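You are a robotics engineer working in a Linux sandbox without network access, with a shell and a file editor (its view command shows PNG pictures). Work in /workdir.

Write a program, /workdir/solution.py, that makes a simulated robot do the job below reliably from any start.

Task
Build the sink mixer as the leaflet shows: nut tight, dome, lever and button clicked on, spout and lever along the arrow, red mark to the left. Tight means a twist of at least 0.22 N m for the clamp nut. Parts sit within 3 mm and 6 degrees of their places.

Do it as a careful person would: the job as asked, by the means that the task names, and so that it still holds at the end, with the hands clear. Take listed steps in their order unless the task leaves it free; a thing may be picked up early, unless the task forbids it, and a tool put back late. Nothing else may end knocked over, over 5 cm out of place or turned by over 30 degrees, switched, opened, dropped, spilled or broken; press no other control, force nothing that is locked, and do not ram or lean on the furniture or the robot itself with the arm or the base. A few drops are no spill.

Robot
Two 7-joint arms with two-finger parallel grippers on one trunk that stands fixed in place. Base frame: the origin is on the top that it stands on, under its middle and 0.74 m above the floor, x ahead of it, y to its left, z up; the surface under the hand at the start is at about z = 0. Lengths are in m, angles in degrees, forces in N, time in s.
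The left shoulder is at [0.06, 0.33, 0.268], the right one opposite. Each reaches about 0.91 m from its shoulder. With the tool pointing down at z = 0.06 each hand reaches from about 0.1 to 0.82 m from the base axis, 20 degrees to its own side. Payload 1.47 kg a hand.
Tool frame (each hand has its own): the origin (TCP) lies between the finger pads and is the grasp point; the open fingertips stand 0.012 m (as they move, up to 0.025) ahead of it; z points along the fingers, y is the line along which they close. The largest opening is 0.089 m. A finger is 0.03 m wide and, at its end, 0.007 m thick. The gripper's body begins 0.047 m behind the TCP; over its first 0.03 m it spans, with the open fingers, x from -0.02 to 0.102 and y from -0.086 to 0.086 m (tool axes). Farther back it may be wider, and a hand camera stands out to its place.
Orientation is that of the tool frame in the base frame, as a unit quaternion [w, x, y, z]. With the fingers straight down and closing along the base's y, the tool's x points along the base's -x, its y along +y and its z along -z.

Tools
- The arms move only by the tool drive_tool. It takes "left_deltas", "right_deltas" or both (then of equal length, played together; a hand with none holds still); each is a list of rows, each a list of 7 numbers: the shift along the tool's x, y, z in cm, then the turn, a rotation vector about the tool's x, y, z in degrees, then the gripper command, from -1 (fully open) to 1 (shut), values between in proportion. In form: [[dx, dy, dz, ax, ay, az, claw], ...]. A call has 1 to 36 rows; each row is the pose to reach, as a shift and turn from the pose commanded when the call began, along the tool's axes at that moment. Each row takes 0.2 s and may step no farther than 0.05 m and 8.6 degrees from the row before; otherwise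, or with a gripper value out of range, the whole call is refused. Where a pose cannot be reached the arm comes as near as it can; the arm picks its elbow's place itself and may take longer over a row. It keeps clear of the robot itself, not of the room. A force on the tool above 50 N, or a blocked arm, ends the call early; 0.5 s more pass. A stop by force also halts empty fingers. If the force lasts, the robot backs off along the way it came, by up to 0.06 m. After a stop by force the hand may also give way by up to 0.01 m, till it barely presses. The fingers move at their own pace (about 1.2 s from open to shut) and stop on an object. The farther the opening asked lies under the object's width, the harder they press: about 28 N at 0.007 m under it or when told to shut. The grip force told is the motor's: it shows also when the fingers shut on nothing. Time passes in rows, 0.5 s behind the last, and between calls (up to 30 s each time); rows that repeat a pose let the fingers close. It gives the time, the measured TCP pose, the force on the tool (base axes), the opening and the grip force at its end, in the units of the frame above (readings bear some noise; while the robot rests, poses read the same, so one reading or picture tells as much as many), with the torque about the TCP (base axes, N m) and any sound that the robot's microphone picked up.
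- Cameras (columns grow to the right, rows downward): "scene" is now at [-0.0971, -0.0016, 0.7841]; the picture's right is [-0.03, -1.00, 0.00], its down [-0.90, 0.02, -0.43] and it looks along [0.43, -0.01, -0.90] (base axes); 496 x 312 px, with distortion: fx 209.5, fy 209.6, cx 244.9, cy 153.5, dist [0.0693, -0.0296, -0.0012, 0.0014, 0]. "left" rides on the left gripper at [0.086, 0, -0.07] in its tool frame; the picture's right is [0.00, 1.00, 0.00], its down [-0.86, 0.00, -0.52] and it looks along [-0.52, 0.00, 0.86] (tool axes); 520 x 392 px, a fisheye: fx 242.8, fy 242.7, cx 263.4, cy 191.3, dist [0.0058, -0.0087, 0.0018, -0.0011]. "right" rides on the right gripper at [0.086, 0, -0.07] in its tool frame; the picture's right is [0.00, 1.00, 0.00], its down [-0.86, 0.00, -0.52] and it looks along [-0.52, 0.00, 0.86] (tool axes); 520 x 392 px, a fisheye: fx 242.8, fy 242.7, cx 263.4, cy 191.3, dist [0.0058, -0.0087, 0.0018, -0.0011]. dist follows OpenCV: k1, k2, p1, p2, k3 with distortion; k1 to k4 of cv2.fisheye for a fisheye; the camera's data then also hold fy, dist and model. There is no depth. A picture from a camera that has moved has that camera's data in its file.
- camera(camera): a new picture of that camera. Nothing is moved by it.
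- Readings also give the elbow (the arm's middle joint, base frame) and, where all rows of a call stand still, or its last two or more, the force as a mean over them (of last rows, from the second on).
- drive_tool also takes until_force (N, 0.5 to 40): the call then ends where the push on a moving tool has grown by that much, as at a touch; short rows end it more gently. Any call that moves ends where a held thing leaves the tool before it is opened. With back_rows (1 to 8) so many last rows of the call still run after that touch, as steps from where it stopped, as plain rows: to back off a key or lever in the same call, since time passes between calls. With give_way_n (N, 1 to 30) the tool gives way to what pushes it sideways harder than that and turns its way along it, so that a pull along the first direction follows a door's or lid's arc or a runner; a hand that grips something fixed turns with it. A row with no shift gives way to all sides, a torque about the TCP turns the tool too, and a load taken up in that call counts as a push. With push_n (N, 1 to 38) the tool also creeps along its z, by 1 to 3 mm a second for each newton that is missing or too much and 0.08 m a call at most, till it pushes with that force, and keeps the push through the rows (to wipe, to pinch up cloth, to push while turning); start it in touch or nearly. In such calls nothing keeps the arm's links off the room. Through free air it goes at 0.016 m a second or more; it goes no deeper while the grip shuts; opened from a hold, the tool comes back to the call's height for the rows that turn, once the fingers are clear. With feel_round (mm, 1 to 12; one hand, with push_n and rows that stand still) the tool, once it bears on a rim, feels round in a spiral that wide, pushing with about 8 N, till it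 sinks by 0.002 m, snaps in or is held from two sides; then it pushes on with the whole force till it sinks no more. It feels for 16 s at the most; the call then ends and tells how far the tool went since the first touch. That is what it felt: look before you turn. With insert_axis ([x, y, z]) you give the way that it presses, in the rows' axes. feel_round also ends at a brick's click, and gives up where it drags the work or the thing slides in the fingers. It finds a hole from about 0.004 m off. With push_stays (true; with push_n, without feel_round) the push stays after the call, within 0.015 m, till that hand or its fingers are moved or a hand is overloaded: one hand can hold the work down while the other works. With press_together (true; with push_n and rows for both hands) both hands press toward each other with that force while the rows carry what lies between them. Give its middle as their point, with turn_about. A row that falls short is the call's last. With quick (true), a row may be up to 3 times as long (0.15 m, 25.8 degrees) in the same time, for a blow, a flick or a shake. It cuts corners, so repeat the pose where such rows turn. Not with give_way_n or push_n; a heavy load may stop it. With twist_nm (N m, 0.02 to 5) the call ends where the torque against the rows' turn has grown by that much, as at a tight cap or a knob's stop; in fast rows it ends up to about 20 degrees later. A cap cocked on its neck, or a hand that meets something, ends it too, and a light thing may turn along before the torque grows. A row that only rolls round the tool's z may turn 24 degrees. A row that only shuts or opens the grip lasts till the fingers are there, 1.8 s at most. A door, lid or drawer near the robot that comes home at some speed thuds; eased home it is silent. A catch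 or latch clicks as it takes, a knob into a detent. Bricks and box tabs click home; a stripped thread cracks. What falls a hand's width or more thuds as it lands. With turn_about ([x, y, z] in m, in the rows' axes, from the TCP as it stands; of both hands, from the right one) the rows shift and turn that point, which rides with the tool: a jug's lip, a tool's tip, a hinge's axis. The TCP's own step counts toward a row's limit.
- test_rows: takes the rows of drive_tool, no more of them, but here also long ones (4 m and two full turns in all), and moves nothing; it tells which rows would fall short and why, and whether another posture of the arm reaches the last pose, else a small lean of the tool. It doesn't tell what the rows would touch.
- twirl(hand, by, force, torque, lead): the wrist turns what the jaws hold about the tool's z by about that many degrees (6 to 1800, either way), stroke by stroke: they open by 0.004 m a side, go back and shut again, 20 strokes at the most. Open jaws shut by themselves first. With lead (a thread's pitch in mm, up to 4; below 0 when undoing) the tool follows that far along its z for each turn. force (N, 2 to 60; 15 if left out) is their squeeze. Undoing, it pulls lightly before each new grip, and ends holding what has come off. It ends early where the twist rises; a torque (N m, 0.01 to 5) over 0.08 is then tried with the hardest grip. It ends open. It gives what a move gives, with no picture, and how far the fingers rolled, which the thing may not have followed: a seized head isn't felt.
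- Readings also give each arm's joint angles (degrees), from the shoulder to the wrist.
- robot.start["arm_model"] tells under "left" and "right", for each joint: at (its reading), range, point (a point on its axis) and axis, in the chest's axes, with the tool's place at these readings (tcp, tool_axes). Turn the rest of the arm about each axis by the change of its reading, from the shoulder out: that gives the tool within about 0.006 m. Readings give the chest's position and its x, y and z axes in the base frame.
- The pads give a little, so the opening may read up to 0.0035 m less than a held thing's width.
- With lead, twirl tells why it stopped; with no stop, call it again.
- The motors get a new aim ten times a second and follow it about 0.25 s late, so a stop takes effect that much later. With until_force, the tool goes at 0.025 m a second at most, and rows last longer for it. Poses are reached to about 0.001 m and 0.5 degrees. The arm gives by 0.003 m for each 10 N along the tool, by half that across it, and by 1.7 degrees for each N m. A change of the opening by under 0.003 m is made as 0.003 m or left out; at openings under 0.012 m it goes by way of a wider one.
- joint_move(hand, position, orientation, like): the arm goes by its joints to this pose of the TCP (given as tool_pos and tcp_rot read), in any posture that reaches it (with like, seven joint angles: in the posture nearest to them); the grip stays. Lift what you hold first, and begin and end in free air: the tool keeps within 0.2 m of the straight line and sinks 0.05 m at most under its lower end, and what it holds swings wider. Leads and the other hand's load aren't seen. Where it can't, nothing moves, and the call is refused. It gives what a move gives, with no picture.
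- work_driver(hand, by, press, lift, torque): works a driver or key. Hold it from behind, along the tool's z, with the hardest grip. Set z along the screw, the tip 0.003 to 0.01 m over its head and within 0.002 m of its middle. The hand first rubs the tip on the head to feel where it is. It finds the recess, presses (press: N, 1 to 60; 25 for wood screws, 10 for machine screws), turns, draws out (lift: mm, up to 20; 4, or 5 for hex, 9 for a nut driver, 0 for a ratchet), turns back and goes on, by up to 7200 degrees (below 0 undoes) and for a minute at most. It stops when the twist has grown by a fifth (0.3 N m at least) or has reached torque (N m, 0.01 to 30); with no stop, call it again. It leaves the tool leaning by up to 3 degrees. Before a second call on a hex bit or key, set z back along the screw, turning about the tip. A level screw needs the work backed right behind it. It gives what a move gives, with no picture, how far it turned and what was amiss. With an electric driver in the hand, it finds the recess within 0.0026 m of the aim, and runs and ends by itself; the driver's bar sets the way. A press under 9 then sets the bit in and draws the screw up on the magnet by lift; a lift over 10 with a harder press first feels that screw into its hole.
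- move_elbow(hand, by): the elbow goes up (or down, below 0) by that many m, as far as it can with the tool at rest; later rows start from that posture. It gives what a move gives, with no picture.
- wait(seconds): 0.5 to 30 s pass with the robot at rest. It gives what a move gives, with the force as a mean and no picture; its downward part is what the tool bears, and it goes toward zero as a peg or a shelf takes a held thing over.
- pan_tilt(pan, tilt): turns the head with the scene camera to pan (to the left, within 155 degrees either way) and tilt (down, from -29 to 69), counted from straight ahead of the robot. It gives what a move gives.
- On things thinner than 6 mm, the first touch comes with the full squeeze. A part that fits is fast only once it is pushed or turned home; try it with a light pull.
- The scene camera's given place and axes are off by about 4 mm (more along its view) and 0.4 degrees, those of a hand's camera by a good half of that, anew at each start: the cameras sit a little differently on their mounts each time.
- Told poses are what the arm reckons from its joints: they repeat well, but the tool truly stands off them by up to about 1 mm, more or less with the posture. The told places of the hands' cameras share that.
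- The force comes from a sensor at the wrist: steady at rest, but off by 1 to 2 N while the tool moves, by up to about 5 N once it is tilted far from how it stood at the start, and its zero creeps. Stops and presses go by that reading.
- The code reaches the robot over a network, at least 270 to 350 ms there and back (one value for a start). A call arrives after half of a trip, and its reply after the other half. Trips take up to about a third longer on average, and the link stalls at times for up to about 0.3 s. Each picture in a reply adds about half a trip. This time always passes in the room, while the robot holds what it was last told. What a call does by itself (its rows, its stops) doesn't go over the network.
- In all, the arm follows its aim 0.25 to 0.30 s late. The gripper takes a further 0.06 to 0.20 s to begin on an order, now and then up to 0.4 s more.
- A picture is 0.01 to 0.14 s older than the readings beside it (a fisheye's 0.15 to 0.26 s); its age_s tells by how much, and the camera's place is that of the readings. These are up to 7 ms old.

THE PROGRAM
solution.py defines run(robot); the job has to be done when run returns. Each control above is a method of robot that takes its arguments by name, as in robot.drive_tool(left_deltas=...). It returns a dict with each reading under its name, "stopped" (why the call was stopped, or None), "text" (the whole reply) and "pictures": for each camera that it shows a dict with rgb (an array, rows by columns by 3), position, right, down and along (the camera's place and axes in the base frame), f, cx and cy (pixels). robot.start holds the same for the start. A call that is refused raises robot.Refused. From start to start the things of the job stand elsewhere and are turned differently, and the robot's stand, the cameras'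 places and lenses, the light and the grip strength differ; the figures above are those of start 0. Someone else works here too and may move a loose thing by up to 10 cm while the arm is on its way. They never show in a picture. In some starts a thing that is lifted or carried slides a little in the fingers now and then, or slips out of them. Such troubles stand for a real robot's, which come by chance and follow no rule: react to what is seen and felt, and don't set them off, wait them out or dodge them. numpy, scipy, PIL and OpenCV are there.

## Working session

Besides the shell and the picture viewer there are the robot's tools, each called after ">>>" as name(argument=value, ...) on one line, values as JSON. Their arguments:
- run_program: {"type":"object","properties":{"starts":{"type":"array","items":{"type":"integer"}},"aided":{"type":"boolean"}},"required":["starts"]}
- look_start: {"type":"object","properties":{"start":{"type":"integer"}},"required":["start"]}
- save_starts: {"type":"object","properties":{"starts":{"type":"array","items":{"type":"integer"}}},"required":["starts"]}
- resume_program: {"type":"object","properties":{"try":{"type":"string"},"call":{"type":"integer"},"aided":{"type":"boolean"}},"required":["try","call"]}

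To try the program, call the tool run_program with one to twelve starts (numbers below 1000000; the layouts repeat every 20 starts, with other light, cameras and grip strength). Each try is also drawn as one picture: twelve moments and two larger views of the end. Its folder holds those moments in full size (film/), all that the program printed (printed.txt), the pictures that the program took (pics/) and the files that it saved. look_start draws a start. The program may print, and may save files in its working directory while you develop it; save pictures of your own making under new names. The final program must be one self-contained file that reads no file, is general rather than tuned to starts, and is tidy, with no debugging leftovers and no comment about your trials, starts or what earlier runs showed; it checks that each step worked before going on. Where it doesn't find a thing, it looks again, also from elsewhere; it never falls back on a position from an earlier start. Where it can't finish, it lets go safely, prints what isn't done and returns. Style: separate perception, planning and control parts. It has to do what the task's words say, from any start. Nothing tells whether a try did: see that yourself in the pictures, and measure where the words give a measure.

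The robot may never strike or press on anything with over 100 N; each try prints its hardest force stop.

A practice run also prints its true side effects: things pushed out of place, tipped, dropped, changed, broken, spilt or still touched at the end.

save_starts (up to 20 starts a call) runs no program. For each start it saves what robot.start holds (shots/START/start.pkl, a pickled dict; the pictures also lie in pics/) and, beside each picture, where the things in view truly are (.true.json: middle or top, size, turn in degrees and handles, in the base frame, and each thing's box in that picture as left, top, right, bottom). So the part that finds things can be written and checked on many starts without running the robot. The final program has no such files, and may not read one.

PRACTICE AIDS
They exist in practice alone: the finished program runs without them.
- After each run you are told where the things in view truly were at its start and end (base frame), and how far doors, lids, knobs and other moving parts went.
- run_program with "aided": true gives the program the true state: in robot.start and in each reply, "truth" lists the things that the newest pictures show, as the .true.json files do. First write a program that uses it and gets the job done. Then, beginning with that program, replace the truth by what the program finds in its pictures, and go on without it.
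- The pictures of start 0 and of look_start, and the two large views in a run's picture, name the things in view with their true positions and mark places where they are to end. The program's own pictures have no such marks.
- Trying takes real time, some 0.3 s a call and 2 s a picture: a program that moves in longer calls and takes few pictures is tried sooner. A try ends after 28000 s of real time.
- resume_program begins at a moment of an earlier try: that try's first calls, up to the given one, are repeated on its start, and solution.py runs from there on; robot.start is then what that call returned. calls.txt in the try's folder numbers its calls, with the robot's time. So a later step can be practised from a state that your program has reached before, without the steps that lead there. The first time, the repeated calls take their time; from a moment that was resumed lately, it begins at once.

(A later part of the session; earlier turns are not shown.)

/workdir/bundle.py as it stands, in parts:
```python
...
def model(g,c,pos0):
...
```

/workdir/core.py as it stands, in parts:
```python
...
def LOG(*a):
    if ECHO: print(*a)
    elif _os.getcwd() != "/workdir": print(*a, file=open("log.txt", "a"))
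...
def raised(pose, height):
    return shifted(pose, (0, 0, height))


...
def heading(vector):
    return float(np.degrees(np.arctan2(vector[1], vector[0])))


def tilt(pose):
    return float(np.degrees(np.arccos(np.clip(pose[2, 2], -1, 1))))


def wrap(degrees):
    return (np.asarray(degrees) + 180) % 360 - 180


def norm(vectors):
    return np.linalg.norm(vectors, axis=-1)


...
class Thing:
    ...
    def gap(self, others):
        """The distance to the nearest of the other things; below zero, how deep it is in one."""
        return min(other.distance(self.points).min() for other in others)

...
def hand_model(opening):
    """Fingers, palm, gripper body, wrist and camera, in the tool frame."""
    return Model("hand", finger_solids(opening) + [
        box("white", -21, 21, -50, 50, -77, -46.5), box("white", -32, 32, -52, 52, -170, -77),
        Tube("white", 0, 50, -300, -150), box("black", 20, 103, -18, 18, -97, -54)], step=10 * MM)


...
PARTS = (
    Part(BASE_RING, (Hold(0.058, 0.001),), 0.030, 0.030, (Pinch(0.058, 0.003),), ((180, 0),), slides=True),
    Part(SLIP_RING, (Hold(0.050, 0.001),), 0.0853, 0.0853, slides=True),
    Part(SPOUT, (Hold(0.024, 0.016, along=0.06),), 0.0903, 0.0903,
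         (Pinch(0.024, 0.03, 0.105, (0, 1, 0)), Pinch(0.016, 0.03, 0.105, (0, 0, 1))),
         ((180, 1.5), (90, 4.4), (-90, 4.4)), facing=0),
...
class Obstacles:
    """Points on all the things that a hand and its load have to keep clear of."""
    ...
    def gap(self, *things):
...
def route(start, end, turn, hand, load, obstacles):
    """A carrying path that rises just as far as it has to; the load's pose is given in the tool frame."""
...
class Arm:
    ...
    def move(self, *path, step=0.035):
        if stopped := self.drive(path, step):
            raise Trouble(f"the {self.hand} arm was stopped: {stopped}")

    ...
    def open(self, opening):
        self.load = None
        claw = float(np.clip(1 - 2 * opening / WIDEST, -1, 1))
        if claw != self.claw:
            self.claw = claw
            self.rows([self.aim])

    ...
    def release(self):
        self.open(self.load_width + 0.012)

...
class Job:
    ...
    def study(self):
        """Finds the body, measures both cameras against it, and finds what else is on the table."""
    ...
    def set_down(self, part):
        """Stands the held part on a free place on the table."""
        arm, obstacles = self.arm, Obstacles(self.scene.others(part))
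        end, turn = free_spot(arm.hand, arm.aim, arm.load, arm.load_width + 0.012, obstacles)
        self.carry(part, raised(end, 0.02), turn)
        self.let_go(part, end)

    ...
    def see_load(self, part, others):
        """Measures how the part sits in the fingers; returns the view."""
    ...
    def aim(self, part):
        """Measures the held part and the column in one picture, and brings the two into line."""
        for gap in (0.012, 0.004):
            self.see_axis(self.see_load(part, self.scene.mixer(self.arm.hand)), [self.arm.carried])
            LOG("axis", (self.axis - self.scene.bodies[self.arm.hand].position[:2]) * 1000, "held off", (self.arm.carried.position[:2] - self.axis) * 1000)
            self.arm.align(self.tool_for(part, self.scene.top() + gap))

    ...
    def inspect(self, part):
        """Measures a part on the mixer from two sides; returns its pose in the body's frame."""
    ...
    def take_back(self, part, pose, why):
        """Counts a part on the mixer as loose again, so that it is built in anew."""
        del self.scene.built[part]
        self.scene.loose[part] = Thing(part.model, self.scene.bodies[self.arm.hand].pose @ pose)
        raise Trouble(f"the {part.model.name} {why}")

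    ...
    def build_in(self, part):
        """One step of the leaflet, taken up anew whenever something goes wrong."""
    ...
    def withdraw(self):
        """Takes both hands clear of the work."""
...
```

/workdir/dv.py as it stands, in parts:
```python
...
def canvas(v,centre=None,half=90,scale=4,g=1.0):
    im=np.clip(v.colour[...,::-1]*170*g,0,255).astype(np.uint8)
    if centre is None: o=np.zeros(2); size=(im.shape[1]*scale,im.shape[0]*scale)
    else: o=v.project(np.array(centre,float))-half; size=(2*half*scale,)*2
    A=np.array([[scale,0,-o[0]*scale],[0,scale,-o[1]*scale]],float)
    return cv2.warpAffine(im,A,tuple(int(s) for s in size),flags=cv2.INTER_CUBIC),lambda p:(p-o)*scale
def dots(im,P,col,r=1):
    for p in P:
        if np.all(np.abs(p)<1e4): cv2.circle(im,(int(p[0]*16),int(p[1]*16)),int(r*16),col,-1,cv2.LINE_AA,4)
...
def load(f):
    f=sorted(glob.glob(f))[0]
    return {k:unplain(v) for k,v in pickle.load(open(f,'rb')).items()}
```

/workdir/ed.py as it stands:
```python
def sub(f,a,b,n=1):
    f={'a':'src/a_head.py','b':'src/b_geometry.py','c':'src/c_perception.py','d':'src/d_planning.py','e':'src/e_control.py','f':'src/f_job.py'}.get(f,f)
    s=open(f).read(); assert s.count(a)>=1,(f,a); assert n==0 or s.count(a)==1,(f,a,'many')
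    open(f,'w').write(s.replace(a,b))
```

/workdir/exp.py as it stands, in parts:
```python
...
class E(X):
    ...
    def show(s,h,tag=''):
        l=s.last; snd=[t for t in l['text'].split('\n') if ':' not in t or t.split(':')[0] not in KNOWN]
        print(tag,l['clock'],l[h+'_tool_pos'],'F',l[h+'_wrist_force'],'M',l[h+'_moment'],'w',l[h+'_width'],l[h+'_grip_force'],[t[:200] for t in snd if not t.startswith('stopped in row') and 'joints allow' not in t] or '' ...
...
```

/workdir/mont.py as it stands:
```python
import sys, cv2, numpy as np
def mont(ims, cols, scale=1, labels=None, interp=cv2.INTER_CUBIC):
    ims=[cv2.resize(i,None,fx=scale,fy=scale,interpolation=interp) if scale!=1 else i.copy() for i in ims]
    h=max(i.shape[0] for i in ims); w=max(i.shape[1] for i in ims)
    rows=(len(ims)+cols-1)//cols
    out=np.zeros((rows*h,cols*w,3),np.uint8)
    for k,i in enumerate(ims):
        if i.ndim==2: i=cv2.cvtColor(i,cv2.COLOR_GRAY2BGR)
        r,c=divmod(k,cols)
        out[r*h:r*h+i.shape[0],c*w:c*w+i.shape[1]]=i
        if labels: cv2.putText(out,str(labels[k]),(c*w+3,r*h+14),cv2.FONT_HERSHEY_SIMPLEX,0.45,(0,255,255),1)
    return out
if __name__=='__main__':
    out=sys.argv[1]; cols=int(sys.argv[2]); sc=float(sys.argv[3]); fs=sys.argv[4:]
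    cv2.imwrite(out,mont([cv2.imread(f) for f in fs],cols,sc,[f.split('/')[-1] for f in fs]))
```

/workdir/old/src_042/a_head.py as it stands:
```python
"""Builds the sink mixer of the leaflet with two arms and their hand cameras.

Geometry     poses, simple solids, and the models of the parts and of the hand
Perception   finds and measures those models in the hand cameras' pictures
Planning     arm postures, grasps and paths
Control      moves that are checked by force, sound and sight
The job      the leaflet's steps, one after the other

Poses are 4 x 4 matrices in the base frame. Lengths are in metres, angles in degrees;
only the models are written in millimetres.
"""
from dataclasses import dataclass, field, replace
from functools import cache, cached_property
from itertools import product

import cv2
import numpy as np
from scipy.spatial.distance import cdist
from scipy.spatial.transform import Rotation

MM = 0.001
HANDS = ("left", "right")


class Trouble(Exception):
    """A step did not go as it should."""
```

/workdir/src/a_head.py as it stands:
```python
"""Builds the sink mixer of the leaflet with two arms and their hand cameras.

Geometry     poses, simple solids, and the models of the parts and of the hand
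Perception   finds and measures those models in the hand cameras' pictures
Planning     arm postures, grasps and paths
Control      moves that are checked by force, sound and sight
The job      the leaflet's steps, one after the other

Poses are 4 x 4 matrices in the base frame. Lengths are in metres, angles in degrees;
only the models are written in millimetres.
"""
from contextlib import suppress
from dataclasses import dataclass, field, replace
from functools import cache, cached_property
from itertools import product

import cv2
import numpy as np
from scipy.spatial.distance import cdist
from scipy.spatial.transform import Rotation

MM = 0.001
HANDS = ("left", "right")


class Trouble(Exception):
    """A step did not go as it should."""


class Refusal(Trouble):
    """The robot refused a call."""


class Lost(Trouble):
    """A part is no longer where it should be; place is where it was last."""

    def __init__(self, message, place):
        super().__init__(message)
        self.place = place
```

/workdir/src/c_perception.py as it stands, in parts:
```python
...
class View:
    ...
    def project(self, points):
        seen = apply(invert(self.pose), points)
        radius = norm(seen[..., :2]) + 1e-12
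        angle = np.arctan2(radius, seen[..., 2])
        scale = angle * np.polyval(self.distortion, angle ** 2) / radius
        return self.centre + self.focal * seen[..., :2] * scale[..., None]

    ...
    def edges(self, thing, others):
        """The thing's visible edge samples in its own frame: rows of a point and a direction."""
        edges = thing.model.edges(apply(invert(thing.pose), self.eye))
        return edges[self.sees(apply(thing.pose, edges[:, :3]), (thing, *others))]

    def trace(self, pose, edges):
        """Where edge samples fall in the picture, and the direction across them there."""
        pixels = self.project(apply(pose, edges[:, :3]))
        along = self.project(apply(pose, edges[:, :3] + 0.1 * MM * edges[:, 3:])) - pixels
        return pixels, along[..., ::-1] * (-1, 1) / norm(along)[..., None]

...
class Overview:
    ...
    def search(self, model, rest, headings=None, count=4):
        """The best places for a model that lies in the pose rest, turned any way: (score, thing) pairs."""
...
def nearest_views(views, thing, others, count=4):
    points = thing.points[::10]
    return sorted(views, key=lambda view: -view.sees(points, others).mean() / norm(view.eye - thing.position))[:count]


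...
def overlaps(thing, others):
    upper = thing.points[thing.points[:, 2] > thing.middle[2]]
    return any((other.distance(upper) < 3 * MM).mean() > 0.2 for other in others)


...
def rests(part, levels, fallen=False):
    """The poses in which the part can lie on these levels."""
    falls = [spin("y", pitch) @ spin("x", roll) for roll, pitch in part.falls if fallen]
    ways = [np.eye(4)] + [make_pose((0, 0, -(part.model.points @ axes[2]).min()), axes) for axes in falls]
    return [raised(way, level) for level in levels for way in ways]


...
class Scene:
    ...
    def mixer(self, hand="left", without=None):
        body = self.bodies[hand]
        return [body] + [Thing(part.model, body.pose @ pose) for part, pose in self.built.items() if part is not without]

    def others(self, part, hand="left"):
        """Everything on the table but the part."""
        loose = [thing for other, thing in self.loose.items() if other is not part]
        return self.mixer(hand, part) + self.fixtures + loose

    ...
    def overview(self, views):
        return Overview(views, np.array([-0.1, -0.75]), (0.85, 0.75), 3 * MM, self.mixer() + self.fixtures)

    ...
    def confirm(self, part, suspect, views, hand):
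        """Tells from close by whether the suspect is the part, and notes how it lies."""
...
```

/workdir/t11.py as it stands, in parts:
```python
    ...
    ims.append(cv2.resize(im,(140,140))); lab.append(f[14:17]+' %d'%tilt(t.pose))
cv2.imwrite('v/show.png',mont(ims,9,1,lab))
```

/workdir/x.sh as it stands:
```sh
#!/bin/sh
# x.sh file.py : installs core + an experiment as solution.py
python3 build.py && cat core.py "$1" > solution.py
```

```bash
cd /workdir; cat /tmp/bash_jobs.1000/e0639fbc07a5/stdout | sed 's/None/-/' | cut -c1-100; python3 -c "import core"
```

```text
306/003_base_ring 0 12 |21 + t0 e0 |11 - t132 e658
305/003_base_ring 0 12 |27 + t179 e2 |9 + t19 e228 |14 - t33 e764
302/003_base_ring 0 14 |26 + t1 e1 |21 - t34 e792
313/003_base_ring 134 15 |15 - t47 e611
309/003_base_ring 17 13 |14 + t138 e428 |25 - t145 e610 |15 - t43 e465
301/003_base_ring 180 13 |30 + t3 e4 |14 - t136 e613
306/027_button 90 39 |14 + t137 e602 |12 + t174 e1
305/027_button - 20 |17 - t102
313/025_button - 24 |32 + t4 |4 + t155
302/028_button - 31 |23 + t176
301/028_button - 36
309/027_button - 42 |12 + t84 |6 + t95
306/015_cartridge 90 49 |23 + t89 e1
313/013_cartridge 90 49 |24 + t88 e0
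301/016_cartridge 90 51 |30 + t88 e0
309/015_cartridge 90 58 |25 + t90 e0
305/015_cartridge 90 58 |33 + t90 e2
302/016_cartridge - 62 |22 + t1
306/021_dome 180 17 |15 + t178 e1
305/021_dome - 11 |11 + t163 |7 - t124
313/019_dome - 11 |33 + t177 |7 + t52
309/021_dome - 17 |17 + t175
302/022_dome - 17 |18 - t124
301/022_dome - 18 |20 + t0
306/024_lever 34 39 |30 + t34 e0
313/022_lever - 26 |20 + t177
305/024_lever - 29 |13 + t101
302/025_lever - 40 |12 - t25
309/024_lever - 41 |24 + t177
301/025_lever - 43 |26 + t4
306/018_nut 111 19 |30 + t111 e2
305/018_nut 180 17 |37 + t14 e10
309/018_nut 180 20 |34 + t177 e2
313/016_nut - 17 |35 + t177
302/019_nut - 18 |31 + t179
301/019_nut - 20 |21 + t11
305/006_slip_ring 0 7 |56 + t2 e0 |43 + t2 e302 |14 + t58 e299
306/012_slip_ring 10 8
301/012_slip_ring 13 11 |44 + t10 e80 |35 + t11 e1
309/012_slip_ring 14 15 |31 + t5 e42 |25 + t5 e147
309/006_slip_ring 175 12 |58 + t1 e175 |15 + t56 e296 |16 - t38 e758
305/012_slip_ring 180 13 |66 + t0 e0
302/006_slip_ring 180 14 |59 + t1 e1 |49 + t2 e223 |17 + t56 e229
301/006_slip_ring 29 10 |51 + t1 e46 |18 + t58 e377 |14 - t38 e869
306/006_slip_ring 90 12 |63 + t2 e1806 |20 + t61 e2089 |11 + t63 e2180
313/006_slip_ring - 12 |58 + t1 |50 + t1 |16 + t10
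302/012_slip_ring - 8 |53 + t2
306/009_spout 0 40 |18 - t0 e2
301/009_spout 10 41 |14 + t10 e1
305/009_spout 12 37 |22 + t12 e1 |3 + t152 e43
309/009_spout 3 50 |20 - t4 e3 |7 + t168 e47
313/009_spout - 44 |21 + t90
302/009_spout - 49 |16 - t91
```

```bash
cd /workdir; cat > e1.py <<'E'
from ed import sub
sub('c','if not overlaps(thing, others) or thing.gap(others) > -2 * MM:','if not overlaps(thing, others):')
sub('c','''        guesses = [pair for rest in rests(part, (0, 0.015, 0.03), fallen=True)
                   for pair in overview.search(part.model, rest, count=6)]
        guesses = [thing for _, thing in sorted(guesses, key=lambda pair: -pair[0]) if not overlaps(thing, known)]
''','''        guesses = [(0.3 * norm(thing.position - self.last_seen.get(part, thing.position)) - score, thing)
                   for rest in rests(part, (0, 0.015, 0.03), fallen=True)
                   for score, thing in overview.search(part.model, rest, count=6)]
        guesses = [thing for _, thing in sorted(guesses, key=lambda pair: pair[0]) if not overlaps(thing, known)]
''')
sub('d','''    raise Trouble("there is no room to look from close by")
''','''    return None, None
''')
sub('d','room to look from all sides."""','room to look from all sides, if there is one."""')
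sub('f','            if scene.confirm(','            if hand and scene.confirm(')
E
python3 e1.py; cat > x4.py <<'E'
ATTEMPTS = 4
class Test(Job):
    def carry(self, part, end, turn):
        if part in self.dropped: return super().carry(part, end, turn)
        self.dropped.append(part); arm, rng = self.arm, self.rng
        turn += float(wrap(heading(end[:, 1]) - heading(arm.aim[:, 1]) - turn))
        path = route(arm.aim, end, turn, hand_model(arm.load_width), arm.load, Obstacles(self.scene.others(part)))
        k = int(rng.uniform(0.45, 1) * len(path))
        if rng.random() < 0.5: path = [raised(p, 0.05) for p in path]; k = int(rng.uniform(0.0, 0.4) * len(path)) + 1
        arm.move(*path[:k]); lost = arm.carried
        arm.release(); arm.robot.wait(seconds=1)
        LOG("DROP", part.model.name, (lost.position - self.scene.bodies["left"].position) * 1000)
        raise Lost("dropped", lost.position)
    def insert(self, part):
        self.see_load(part, self.scene.mixer(self.arm.hand)); self.set_down(part); LOG("RECOVERED", part.model.name)
    def fasten(self, part):
        if part in self.scene.built:
            LOG("ON MIXER"); self.take_back(part, self.inspect(part), "is on the mixer")
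def run(robot):
    job = Test(robot); job.dropped = []; job.study()
    job.rng = np.random.default_rng(int(abs(robot.start["pictures"]["scene"]["position"][0]) * 1e6))
    for part in PARTS:
        if part is PARTS[3]: continue
        try: job.build_in(part)
        except Trouble as t:
            LOG("FAILED", t); print("FAILED", t); job.withdraw()
E
./x.sh x4.py
```

```text
(no output)
```

>>> run_program(starts=[321,328,335,337], aided=true)

```text
start 321: the program crashed; ended at 2321 s after 827 calls; force stops 0; side effects: none; picture: runs/049_start321/film.png
truly, at the start (base frame, m): base ring middle [0.174, -0.083, 0.005], turned -124.0 degrees; slip ring middle [0.234, 0.205, 0.021], turned -66.0 degrees; swivel spout middle [0.475, 0.162, 0.021], turned -9.0 degrees; slip ring middle [0.27, 0.123, 0.021], turned -66.0 degrees; tap cartridge middle [0.48, -0.118, 0.033], turned 81.0 degrees; clamp nut middle [0.232, -0.394, 0.011], turned 175.0 degrees; dome cover middle [0.291, -0.25, 0.008], turned 41.0 degrees; tap lever middle [0.48, -0.306, 0.014], turned -15.0 degrees; index button middle [0.413, -0.238, 0.008], turned 177.0 degrees; ring rest middle [0.252, 0.164, 0.012], turned -66.0 degrees; mixer leaflet middle [0.649, -0.08, 0.133], turned -87.0 degrees
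truly, at the end (base frame, m): base ring middle [0.36, 0.16, 0.005], turned 94.0 degrees; slip ring middle [0.302, 0.188, 0.007], turned -40.0 degrees; swivel spout middle [0.149, 0.091, 0.021], turned -135.0 degrees; slip ring middle [0.27, 0.123, 0.021], turned -66.0 degrees; tap cartridge middle [0.185, -0.022, 0.033], turned -91.0 degrees; clamp nut middle [0.321, -0.44, 0.011], turned -137.0 degrees; dome cover middle [0.36, -0.279, 0.008], turned 39.0 degrees; tap lever middle [0.232, -0.105, 0.021], turned 108.0 degrees; index button middle [0.352, -0.108, 0.038], turned -32.0 degrees; ring rest middle [0.252, 0.164, 0.012], turned -66.0 degrees; mixer leaflet middle [0.649, -0.08, 0.133], turned -87.0 degrees
Trying again, as dropped.
Trying again, as dropped.
Trying again, as the slip ring was not found.
Trying again, as the slip ring was not found.
Trying again, as there is no room to grasp the slip ring.
FAILED the slip ring could not be built in
Trying again, as dropped.
Trying again, as the spout was not found.
Trying again, as dropped.
Trying again, as dropped.
Trying again, as dropped.
Trying again, as dropped.
Trying again, as the lever does not show on the mixer.
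Trying again, as the lever does not show on the mixer.
Trying again, as the lever does not show on the mixer.
FAILED the lever could not be built in
Trying again, as dropped.
Trying again, as the button slipped out of the fingers.
Traceback (most recent call last):
  File "solution.py", line 1966, in run
    try: job.build_in(part)
         ~~~~~~~~~~~~^^^^^^
  File "solution.py", line 1904, in build_in
    self.fetch(part)
    ~~~~~~~~~~^^^^^^
  File "solution.py", line 1749, in fetch
    while (transfer := self.pick(part)).relay:
                       ~~~~~~~~~^^^^^^
  File "solution.py", line 1657, in pick
    transfer = self.plan(part)
  File "solution.py", line 1627, in plan
    pose = scene.built[SPOUT_PART]
           ~~~~~~~~~~~^^^^^^^^^^^^
KeyError: Part(model=Model(name='spout', solids=[<<run_path>.Tube object at 0x7f3a1d5529c0>, <<run_path>.Prism object at 0x7f3a197e4b50>, <<run_path>.Tube object at 0x7f3a1d552ad0>], step=0.003, round=False), holds=(Hold(width=0.024, tips=0.016, along=0.06, cost=0.0),), seat=0.0903, home=0.0903, pinches=(Pinch(width=0.024, height=0.03, along=0.105, across=(0, 1, 0)), Pinch(width=0.016, height=0.03, along=0.105, across=(0, 0, 1))), falls=((180, 1.5), (90, 4.4), (-90, 4.4)), facing=0, slides=False, press=None)

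start 328: the program crashed; ended at 1310 s after 483 calls; force stops 0; side effects: none; picture: runs/049_start328/film.png
truly, at the start (base frame, m): base ring middle [0.157, -0.053, 0.005], turned 92.0 degrees; slip ring middle [0.283, 0.255, 0.021], turned -77.0 degrees; swivel spout middle [0.473, 0.3, 0.021], turned -72.0 degrees; slip ring middle [0.304, 0.168, 0.021], turned -77.0 degrees; tap cartridge middle [0.174, -0.163, 0.033], turned -35.0 degrees; clamp nut middle [0.238, -0.426, 0.011], turned 53.0 degrees; dome cover middle [0.214, -0.258, 0.008], turned 167.0 degrees; tap lever middle [0.39, -0.228, 0.014], turned -89.0 degrees; index button middle [0.246, -0.332, 0.008], turned 133.0 degrees; mixer leaflet middle [0.609, -0.05, 0.133], turned -90.0 degrees; ring rest middle [0.293, 0.211, 0.012], turned -77.0 degrees
truly, at the end (base frame, m): 
Trying again, as dropped.
Trying again, as the base ring was not found.
Trying again, as the base ring was not found.
Trying again, as the base ring was not found.
FAILED the base ring could not be built in
Trying again, as dropped.
Trying again, as dropped.
Trying again, as dropped.
Trying again, as dropped.
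Trying again, as dropped.
Traceback (most recent call last):
  File "solution.py", line 1966, in run
    try: job.build_in(part)
         ~~~~~~~~~~~~^^^^^^
  File "solution.py", line 1904, in build_in
    self.fetch(part)
    ~~~~~~~~~~^^^^^^
  File "solution.py", line 1749, in fetch
    while (transfer := self.pick(part)).relay:
                       ~~~~~~~~~^^^^^^
  File "solution.py", line 1657, in pick
    transfer = self.plan(part)
  File "solution.py", line 1627, in plan
    pose = scene.built[SPOUT_PART]
           ~~~~~~~~~~~^^^^^^^^^^^^
KeyError: Part(model=Model(name='spout', solids=[<<run_path>.Tube object at 0x7f3b0dd769c0>, <<run_path>.Prism object at 0x7f3b09fdcb50>, <<run_path>.Tube object at 0x7f3b0dd76ad0>], step=0.003, round=False), holds=(Hold(width=0.024, tips=0.016, along=0.06, cost=0.0),), seat=0.0903, home=0.0903, pinches=(Pinch(width=0.024, height=0.03, along=0.105, across=(0, 1, 0)), Pinch(width=0.016, height=0.03, along=0.105, across=(0, 0, 1))), falls=((180, 1.5), (90, 4.4), (-90, 4.4)), facing=0, slides=False, press=None)

start 335: the program crashed; ended at 1588 s after 616 calls; force stops 0; side effects: none; picture: runs/049_start335/film.png
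truly, at the start (base frame, m): base ring middle [0.196, -0.014, 0.005], turned 39.0 degrees; slip ring middle [0.27, 0.233, 0.021], turned -123.0 degrees; swivel spout middle [0.476, 0.27, 0.021], turned 0.0 degrees; slip ring middle [0.221, 0.157, 0.021], turned -123.0 degrees; tap cartridge middle [0.479, -0.016, 0.033], turned -31.0 degrees; clamp nut middle [0.289, -0.199, 0.011], turned -33.0 degrees; dome cover middle [0.163, -0.135, 0.008], turned 74.0 degrees; tap lever middle [0.405, -0.23, 0.014], turned -46.0 degrees; index button middle [0.265, -0.277, 0.008], turned 64.0 degrees; ring rest middle [0.246, 0.195, 0.012], turned -123.0 degrees; mixer leaflet middle [0.641, -0.029, 0.133], turned -86.0 degrees
truly, at the end (base frame, m): base ring middle [0.401, -0.36, 0.005], turned 48.0 degrees; slip ring middle [0.27, 0.233, 0.021], turned -123.0 degrees; swivel spout middle [0.15, 0.093, 0.021], turned -135.0 degrees; slip ring middle [0.231, 0.114, 0.009], turned 0.0 degrees; tap cartridge middle [0.359, 0.2, 0.033], turned -90.0 degrees; clamp nut middle [0.321, -0.2, 0.011], turned -30.0 degrees; dome cover middle [0.44, 0.16, 0.008], turned -17.0 degrees; tap lever middle [0.32, 0.324, 0.014], turned -95.0 degrees; index button middle [0.269, -0.298, 0.008], turned -178.0 degrees; ring rest middle [0.246, 0.195, 0.012], turned -123.0 degrees
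Trying again, as dropped.
Trying again, as dropped.
Trying again, as there is no room to grasp the slip ring.
Trying again, as there is no room to grasp the slip ring.
Trying again, as there is no room to grasp the slip ring.
FAILED the slip ring could not be built in
Trying again, as dropped.
Trying again, as dropped.
Trying again, as dropped.
Trying again, as dropped.
Trying again, as dropped.
Trying again, as dropped.
Traceback (most recent call last):
  File "solution.py", line 1966, in run
    try: job.build_in(part)
         ~~~~~~~~~~~~^^^^^^
  File "solution.py", line 1904, in build_in
    self.fetch(part)
    ~~~~~~~~~~^^^^^^
  File "solution.py", line 1749, in fetch
    while (transfer := self.pick(part)).relay:
                       ~~~~~~~~~^^^^^^
  File "solution.py", line 1657, in pick
    transfer = self.plan(part)
  File "solution.py", line 1627, in plan
    pose = scene.built[SPOUT_PART]
           ~~~~~~~~~~~^^^^^^^^^^^^
KeyError: Part(model=Model(name='spout', solids=[<<run_path>.Tube object at 0x7ffa42b429c0>, <<run_path>.Prism object at 0x7ffa42308b50>, <<run_path>.Tube object at 0x7ffa42b42ad0>], step=0.003, round=False), holds=(Hold(width=0.024, tips=0.016, along=0.06, cost=0.0),), seat=0.0903, home=0.0903, pinches=(Pinch(width=0.024, height=0.03, along=0.105, across=(0, 1, 0)), Pinch(width=0.016, height=0.03, along=0.105, across=(0, 0, 1))), falls=((180, 1.5), (90, 4.4), (-90, 4.4)), facing=0, slides=False, press=None)

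start 337: the program crashed; ended at 1629 s after 635 calls; force stops 0; side effects: none; picture: runs/049_start337/film.png
truly, at the start (base frame, m): base ring middle [0.139, 0.158, 0.005], turned 69.0 degrees; slip ring middle [0.285, 0.402, 0.021], turned -84.0 degrees; swivel spout middle [0.497, 0.462, 0.021], turned 38.0 degrees; slip ring middle [0.294, 0.313, 0.021], turned -84.0 degrees; tap cartridge middle [0.148, -0.051, 0.033], turned 76.0 degrees; clamp nut middle [0.245, -0.112, 0.011], turned 76.0 degrees; dome cover middle [0.456, -0.226, 0.008], turned 168.0 degrees; tap lever middle [0.416, -0.115, 0.014], turned -155.0 degrees; index button middle [0.319, -0.174, 0.008], turned -111.0 degrees; mixer leaflet middle [0.596, 0.068, 0.133], turned -90.0 degrees; ring rest middle [0.29, 0.357, 0.012], turned -84.0 degrees
truly, at the end (base frame, m): base ring middle [0.2, 0.071, 0.005], turned 92.0 degrees; slip ring middle [0.285, 0.402, 0.021], turned -84.0 degrees; swivel spout middle [0.288, -0.239, 0.021], turned -91.0 degrees; slip ring middle [0.4, 0.28, 0.003], turned -107.0 degrees; tap cartridge middle [0.398, 0.36, 0.033], turned -87.0 degrees; clamp nut middle [0.2, -0.08, 0.011], turned 76.0 degrees; dome cover middle [0.281, -0.122, 0.008], turned 160.0 degrees; tap lever middle [0.319, -0.36, 0.014], turned -90.0 degrees; index button middle [0.308, -0.036, 0.008], turned 8.0 degrees; mixer leaflet middle [0.596, 0.068, 0.133], turned -90.0 degrees; ring rest middle [0.29, 0.357, 0.012], turned -84.0 degrees
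Trying again, as dropped.
Trying again, as dropped.
Trying again, as dropped.
Trying again, as the right arm cannot take the cartridge that way.
Trying again, as the right arm cannot take the cartridge that way.
Trying again, as dropped.
Trying again, as dropped.
Trying again, as dropped.
Trying again, as dropped.
Trying again, as dropped.
Traceback (most recent call last):
  File "solution.py", line 1966, in run
    try: job.build_in(part)
         ~~~~~~~~~~~~^^^^^^
  File "solution.py", line 1904, in build_in
    self.fetch(part)
    ~~~~~~~~~~^^^^^^
  File "solution.py", line 1749, in fetch
    while (transfer := self.pick(part)).relay:
                       ~~~~~~~~~^^^^^^
  File "solution.py", line 1657, in pick
    transfer = self.plan(part)
  File "solution.py", line 1627, in plan
    pose = scene.built[SPOUT_PART]
           ~~~~~~~~~~~^^^^^^^^^^^^
KeyError: Part(model=Model(name='spout', solids=[<<run_path>.Tube object at 0x7f1516b729c0>, <<run_path>.Prism object at 0x7f1512de0b50>, <<run_path>.Tube object at 0x7f1516b72ad0>], step=0.003, round=False), holds=(Hold(width=0.024, tips=0.016, along=0.06, cost=0.0),), seat=0.0903, home=0.0903, pinches=(Pinch(width=0.024, height=0.03, along=0.105, across=(0, 1, 0)), Pinch(width=0.016, height=0.03, along=0.105, across=(0, 0, 1))), falls=((180, 1.5), (90, 4.4), (-90, 4.4)), facing=0, slides=False, press=None)
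```

```bash
cd /workdir; cat > t12.py <<'E'
import sys,glob,re
for r in sorted(glob.glob(sys.argv[1])):
    print('==',r); row=''
    for l in open(r+'/log.txt'):
        l=re.sub(' +',' ',l.strip())
        if l.startswith('DROP'): print(row); row=re.sub(r'\.\d*','',l[5:])
        elif l.startswith('TROUBLE') and 'dropped' not in l: row+=' !'+l[8:].replace('the ','')[:45]
        elif l.startswith(('RECOV','FAILED','ON MIX')): row+=' '+l[:6]
        elif l.startswith('plan'): row+=' '+re.sub(r'plan .* (l|r)(eft|ight) yaw \S+ lean (\S+) .* cost (\S+)',r'\1\3/\4',l)
        elif l.startswith('test') and 'every' not in l: row+=' <'+l[l.find('('):][:50]+'>'
    print(row)
E
python3 t12.py 'runs/049*'; cat > t13.py <<'E'
import sys
from dv import *
ims=[];lab=[]
for pat in sys.argv[1:]:
  for f in sorted(glob.glob(pat)):
    d=load(f); t=d.get('thing') or d.get('suspect')
    if not t: continue
    v=nearest_views(d['views'],t,d['others'],1)[0] if 'views' in d else d['view']; c=t.middle; S=int(os.environ.get('S',150))
    h=int(np.abs(v.project(t.points)-v.project(c)).max()*float(os.environ.get('Z',1.3))+8); e=v.edges(t,[])[::2]
    im,g=canvas(v,c,h,S/2/h)
    if len(e): dots(im,g(v.trace(t.pose,e)[0]),(0,255,0) if d.get('thing') else (0,0,255),.6)
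    ims.append(cv2.resize(im,(S,S))); lab.append(f.split('start')[1][:7]+' %d'%tilt(t.pose))
cv2.imwrite('v/show.png',mont(ims,1300//S,1,lab))
E
python3 t13.py 'runs/049*/*confirm*'
```

```text
== runs/049_start321
 r0/3.6
base ring [-115 -20 54 ] r0/0.9 l0/2.5 RECOVE l15/8.1
slip ring [-115 233 103 ] !slip ring was not found !slip ring was not found !there is no room to grasp slip ring FAILED l0/3.7
spout [128 284 75] !spout was not found l0/3.7 RECOVE l0/5.8
cartridge [ 75 -42 125 ] r0/0.6 l0/4.9 RECOVE r15/7.6
nut [-129 -342 75] r26/7.6 RECOVE r0/5.2
dome [ -53 -155 104 ] r12/5.3 RECOVE r0/3.6
lever [ 0 -0 165 ] ON MIX !lever does not show on mixer ON MIX !lever does not show on mixer ON MIX !lever does not show on mixer FAILED r0/3.7
button [ 30 -110 105 ] r0/3.2 !button slipped out of fingers
== runs/049_start328
 r0/2.8
base ring [-109 -2 144 ] !base ring was not found !base ring was not found !base ring was not found FAILED l0/3.0
slip ring [ -5 217 93 ] l0/3.9 RECOVE l0/5.1
spout [130 206 84] r2/3.6 RECOVE r-15/8.4 r-15/10.3
cartridge [-16 -13 164] r0/3.3 RECOVE r15/6.8
nut [ -32 -164 44 ] r15/4.9 RECOVE r25/9.9
dome [-19 -41 164 ]
== runs/049_start335
 r0/2.5
base ring [-93 -8 154 ] r1/8.9 RECOVE l15/7.1
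slip ring [-92 104 173 ] !there is no room to grasp slip ring !there is no room to grasp slip ring !there is no room to grasp slip ring FAILED l0/3.9
spout [117 343 75] l0/4.2 RECOVE l0/4.5
cartridge [ 88 -10 105 ] l1/8.9 RECOVE r0/4.8
nut [ -55 -154 75 ] r0/3.1 RECOVE r15/5.8
dome [-156 -108 75 ] r0/1.3 l0/2.6 RECOVE r0/3.0
lever [ 16 -44 164 ] r0/2.0 l15/6.5 RECOVE r15/9.8
button [ -9 -28 165 ]
== runs/049_start337
 l15/7.1
base ring [-155 41 104 ] l15/5.7 RECOVE l15/7.7
slip ring [-37 117 123 ] l-1/2.4 RECOVE l0/4.5
spout [ 10 29 164] l-15/8.1 r0/4.6 RECOVE r0/5.1 <(row 10: the arm would meet the robot's body; shor> !right arm cannot take cartridge that way r0/6.3 <(row 10: the arm would meet the robot's body; shor> !right arm cannot take cartridge that way l0/6.9
cartridge [-214 -151 75 ] r30/8.1 l0/4.0 RECOVE r0/3.1
nut [ -81 -147 95 ] r0/2.2 RECOVE r0/2.5
dome [ 46 -161 54 ] r16/6.2 RECOVE r0/3.3
lever [ 58 -205 85 ] r1/6.9 RECOVE r0/2.8
button [-11 -67 114 ]
```

View /workdir/v/show.png

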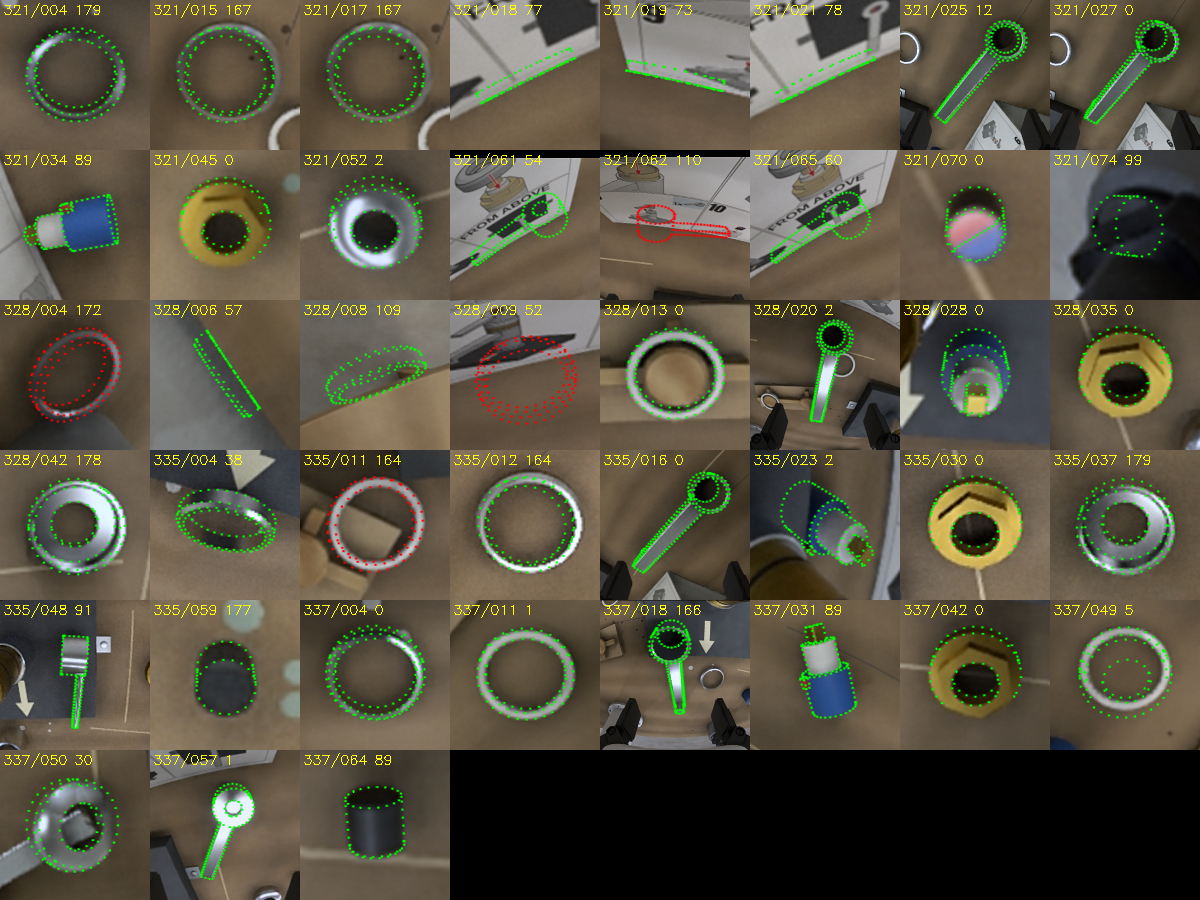

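```bash
cd /workdir; ls; wc -l src/*; cat build.py; cat x.sh; cat x4.py
```

```text
000_search_spout.pkl
D0.npy
__pycache__
build.py
bundle.py
bundle2.py
cam.py
core.py
dv.py
e1.py
ed.py
edge.py
exp.py
ik.py
kin.py
kin0.py
lg.sh
meas.py
mont.py
old
pics
runs
sh.py
shf.py
shots
solution.py
src
start0
t1.py
t10.py
t11.py
t12.py
t13.py
t2.py
t3.py
t4.py
t5.py
t6.py
t7.py
t8.py
t9.py
t_aim.py
t_b2.py
t_b3.py
t_body.py
t_bundle.py
t_close.py
t_dims.py
t_leaf.py
t_parts.py
t_plan.py
t_probe.py
t_scale.py
t_show.py
t_truth.py
v
x.sh
x1.py
x2.py
x3.py
x4.py
xlib.py
   41 src/a_head.py
  379 src/b_geometry.py
  579 src/c_perception.py
  289 src/d_planning.py
  190 src/e_control.py
  439 src/f_job.py
 1917 total
"""python3 build.py [final]: joins src/*.py; 'final' drops the LOG/SAVE lines."""
import glob,sys,re
src=''.join(open(f).read() for f in sorted(glob.glob('/workdir/src/*.py'))).rstrip()+'\n'
DEV='''
import os as _os, pickle as _pickle
np.set_printoptions(precision=2, suppress=True, linewidth=200)
ECHO = False
PROBING = False
def LOG(*a):
    if ECHO: print(*a)
    elif _os.getcwd() != "/workdir": print(*a, file=open("log.txt", "a"))
def PROBE(job, arm, part):
    if part.model in (BASE_RING, NUT, DOME, BUTTON) or not PROBING: return
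    mid = raised(arm.aim, 0.0015); arm.move(mid); flat = spin("z", heading(arm.aim[:, 0])); res = []
    f0 = arm.read("wrist_force")
    for d in ((1, 0), (-1, 0), (0, 1), (0, -1)):
        arm.move(shifted(mid, flat @ np.r_[d, 0] * 0.0016))
        res.append(np.r_[(flat.T @ np.r_[arm.carried.position[:2] - job.axis, 0])[:2] * 1000, (flat.T @ (arm.read("wrist_force") - f0))[:2]])
    arm.move(mid, raised(mid, -0.0015))
    LOG("PROBE", part.model.name, "x", res[0][[0, 2]], res[1][[0, 2]], "y", res[2][[1, 3]], res[3][[1, 3]], "centre", round((res[0][0] + res[1][0]) / 2, 2), round((res[2][1] + res[3][1]) / 2, 2))
def SAVE(tag, **d):
    n = len([f for f in _os.listdir(".") if f.endswith(".pkl")])
    def plain(x):
        if isinstance(x, Thing): return ("thing", x.model.name, x.pose)
        if isinstance(x, View): return ("view", x.picture, x.camera.mount, x.camera.error.copy(), x.opening, x.tool[:3, 3])
        if isinstance(x, (list, tuple)): return [plain(i) for i in x]
        return x
    _pickle.dump({k: plain(v) for k, v in d.items()}, open(f"{n:03d}_{tag.replace(' ', '_')}.pkl", "wb"))
'''
if 'final' in sys.argv:
    out=''.join(l for l in src.splitlines(True) if not re.match(r'\s*(LOG|SAVE)\(',l) and '# dev' not in l)
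    open('/workdir/solution.py','w').write(out)
else:
    out=src.replace('\nMM = 0.001\n',DEV+'\nMM = 0.001\n',1)
    open('/workdir/core.py','w').write(out)
    if 'sol' in sys.argv: open('/workdir/solution.py','w').write(out)
#!/bin/sh
# x.sh file.py : installs core + an experiment as solution.py
python3 build.py && cat core.py "$1" > solution.py
ATTEMPTS = 4
class Test(Job):
    def carry(self, part, end, turn):
        if part in self.dropped: return super().carry(part, end, turn)
        self.dropped.append(part); arm, rng = self.arm, self.rng
        turn += float(wrap(heading(end[:, 1]) - heading(arm.aim[:, 1]) - turn))
        path = route(arm.aim, end, turn, hand_model(arm.load_width), arm.load, Obstacles(self.scene.others(part)))
        k = int(rng.uniform(0.45, 1) * len(path))
        if rng.random() < 0.5: path = [raised(p, 0.05) for p in path]; k = int(rng.uniform(0.0, 0.4) * len(path)) + 1
        arm.move(*path[:k]); lost = arm.carried
        arm.release(); arm.robot.wait(seconds=1)
        LOG("DROP", part.model.name, (lost.position - self.scene.bodies["left"].position) * 1000)
        raise Lost("dropped", lost.position)
    def insert(self, part):
        self.see_load(part, self.scene.mixer(self.arm.hand)); self.set_down(part); LOG("RECOVERED", part.model.name)
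    def fasten(self, part):
        if part in self.scene.built:
            LOG("ON MIXER"); self.take_back(part, self.inspect(part), "is on the mixer")
def run(robot):
    job = Test(robot); job.dropped = []; job.study()
    job.rng = np.random.default_rng(int(abs(robot.start["pictures"]["scene"]["position"][0]) * 1e6))
    for part in PARTS:
        if part is PARTS[3]: continue
        try: job.build_in(part)
        except Trouble as t:
            LOG("FAILED", t); print("FAILED", t); job.withdraw()
```

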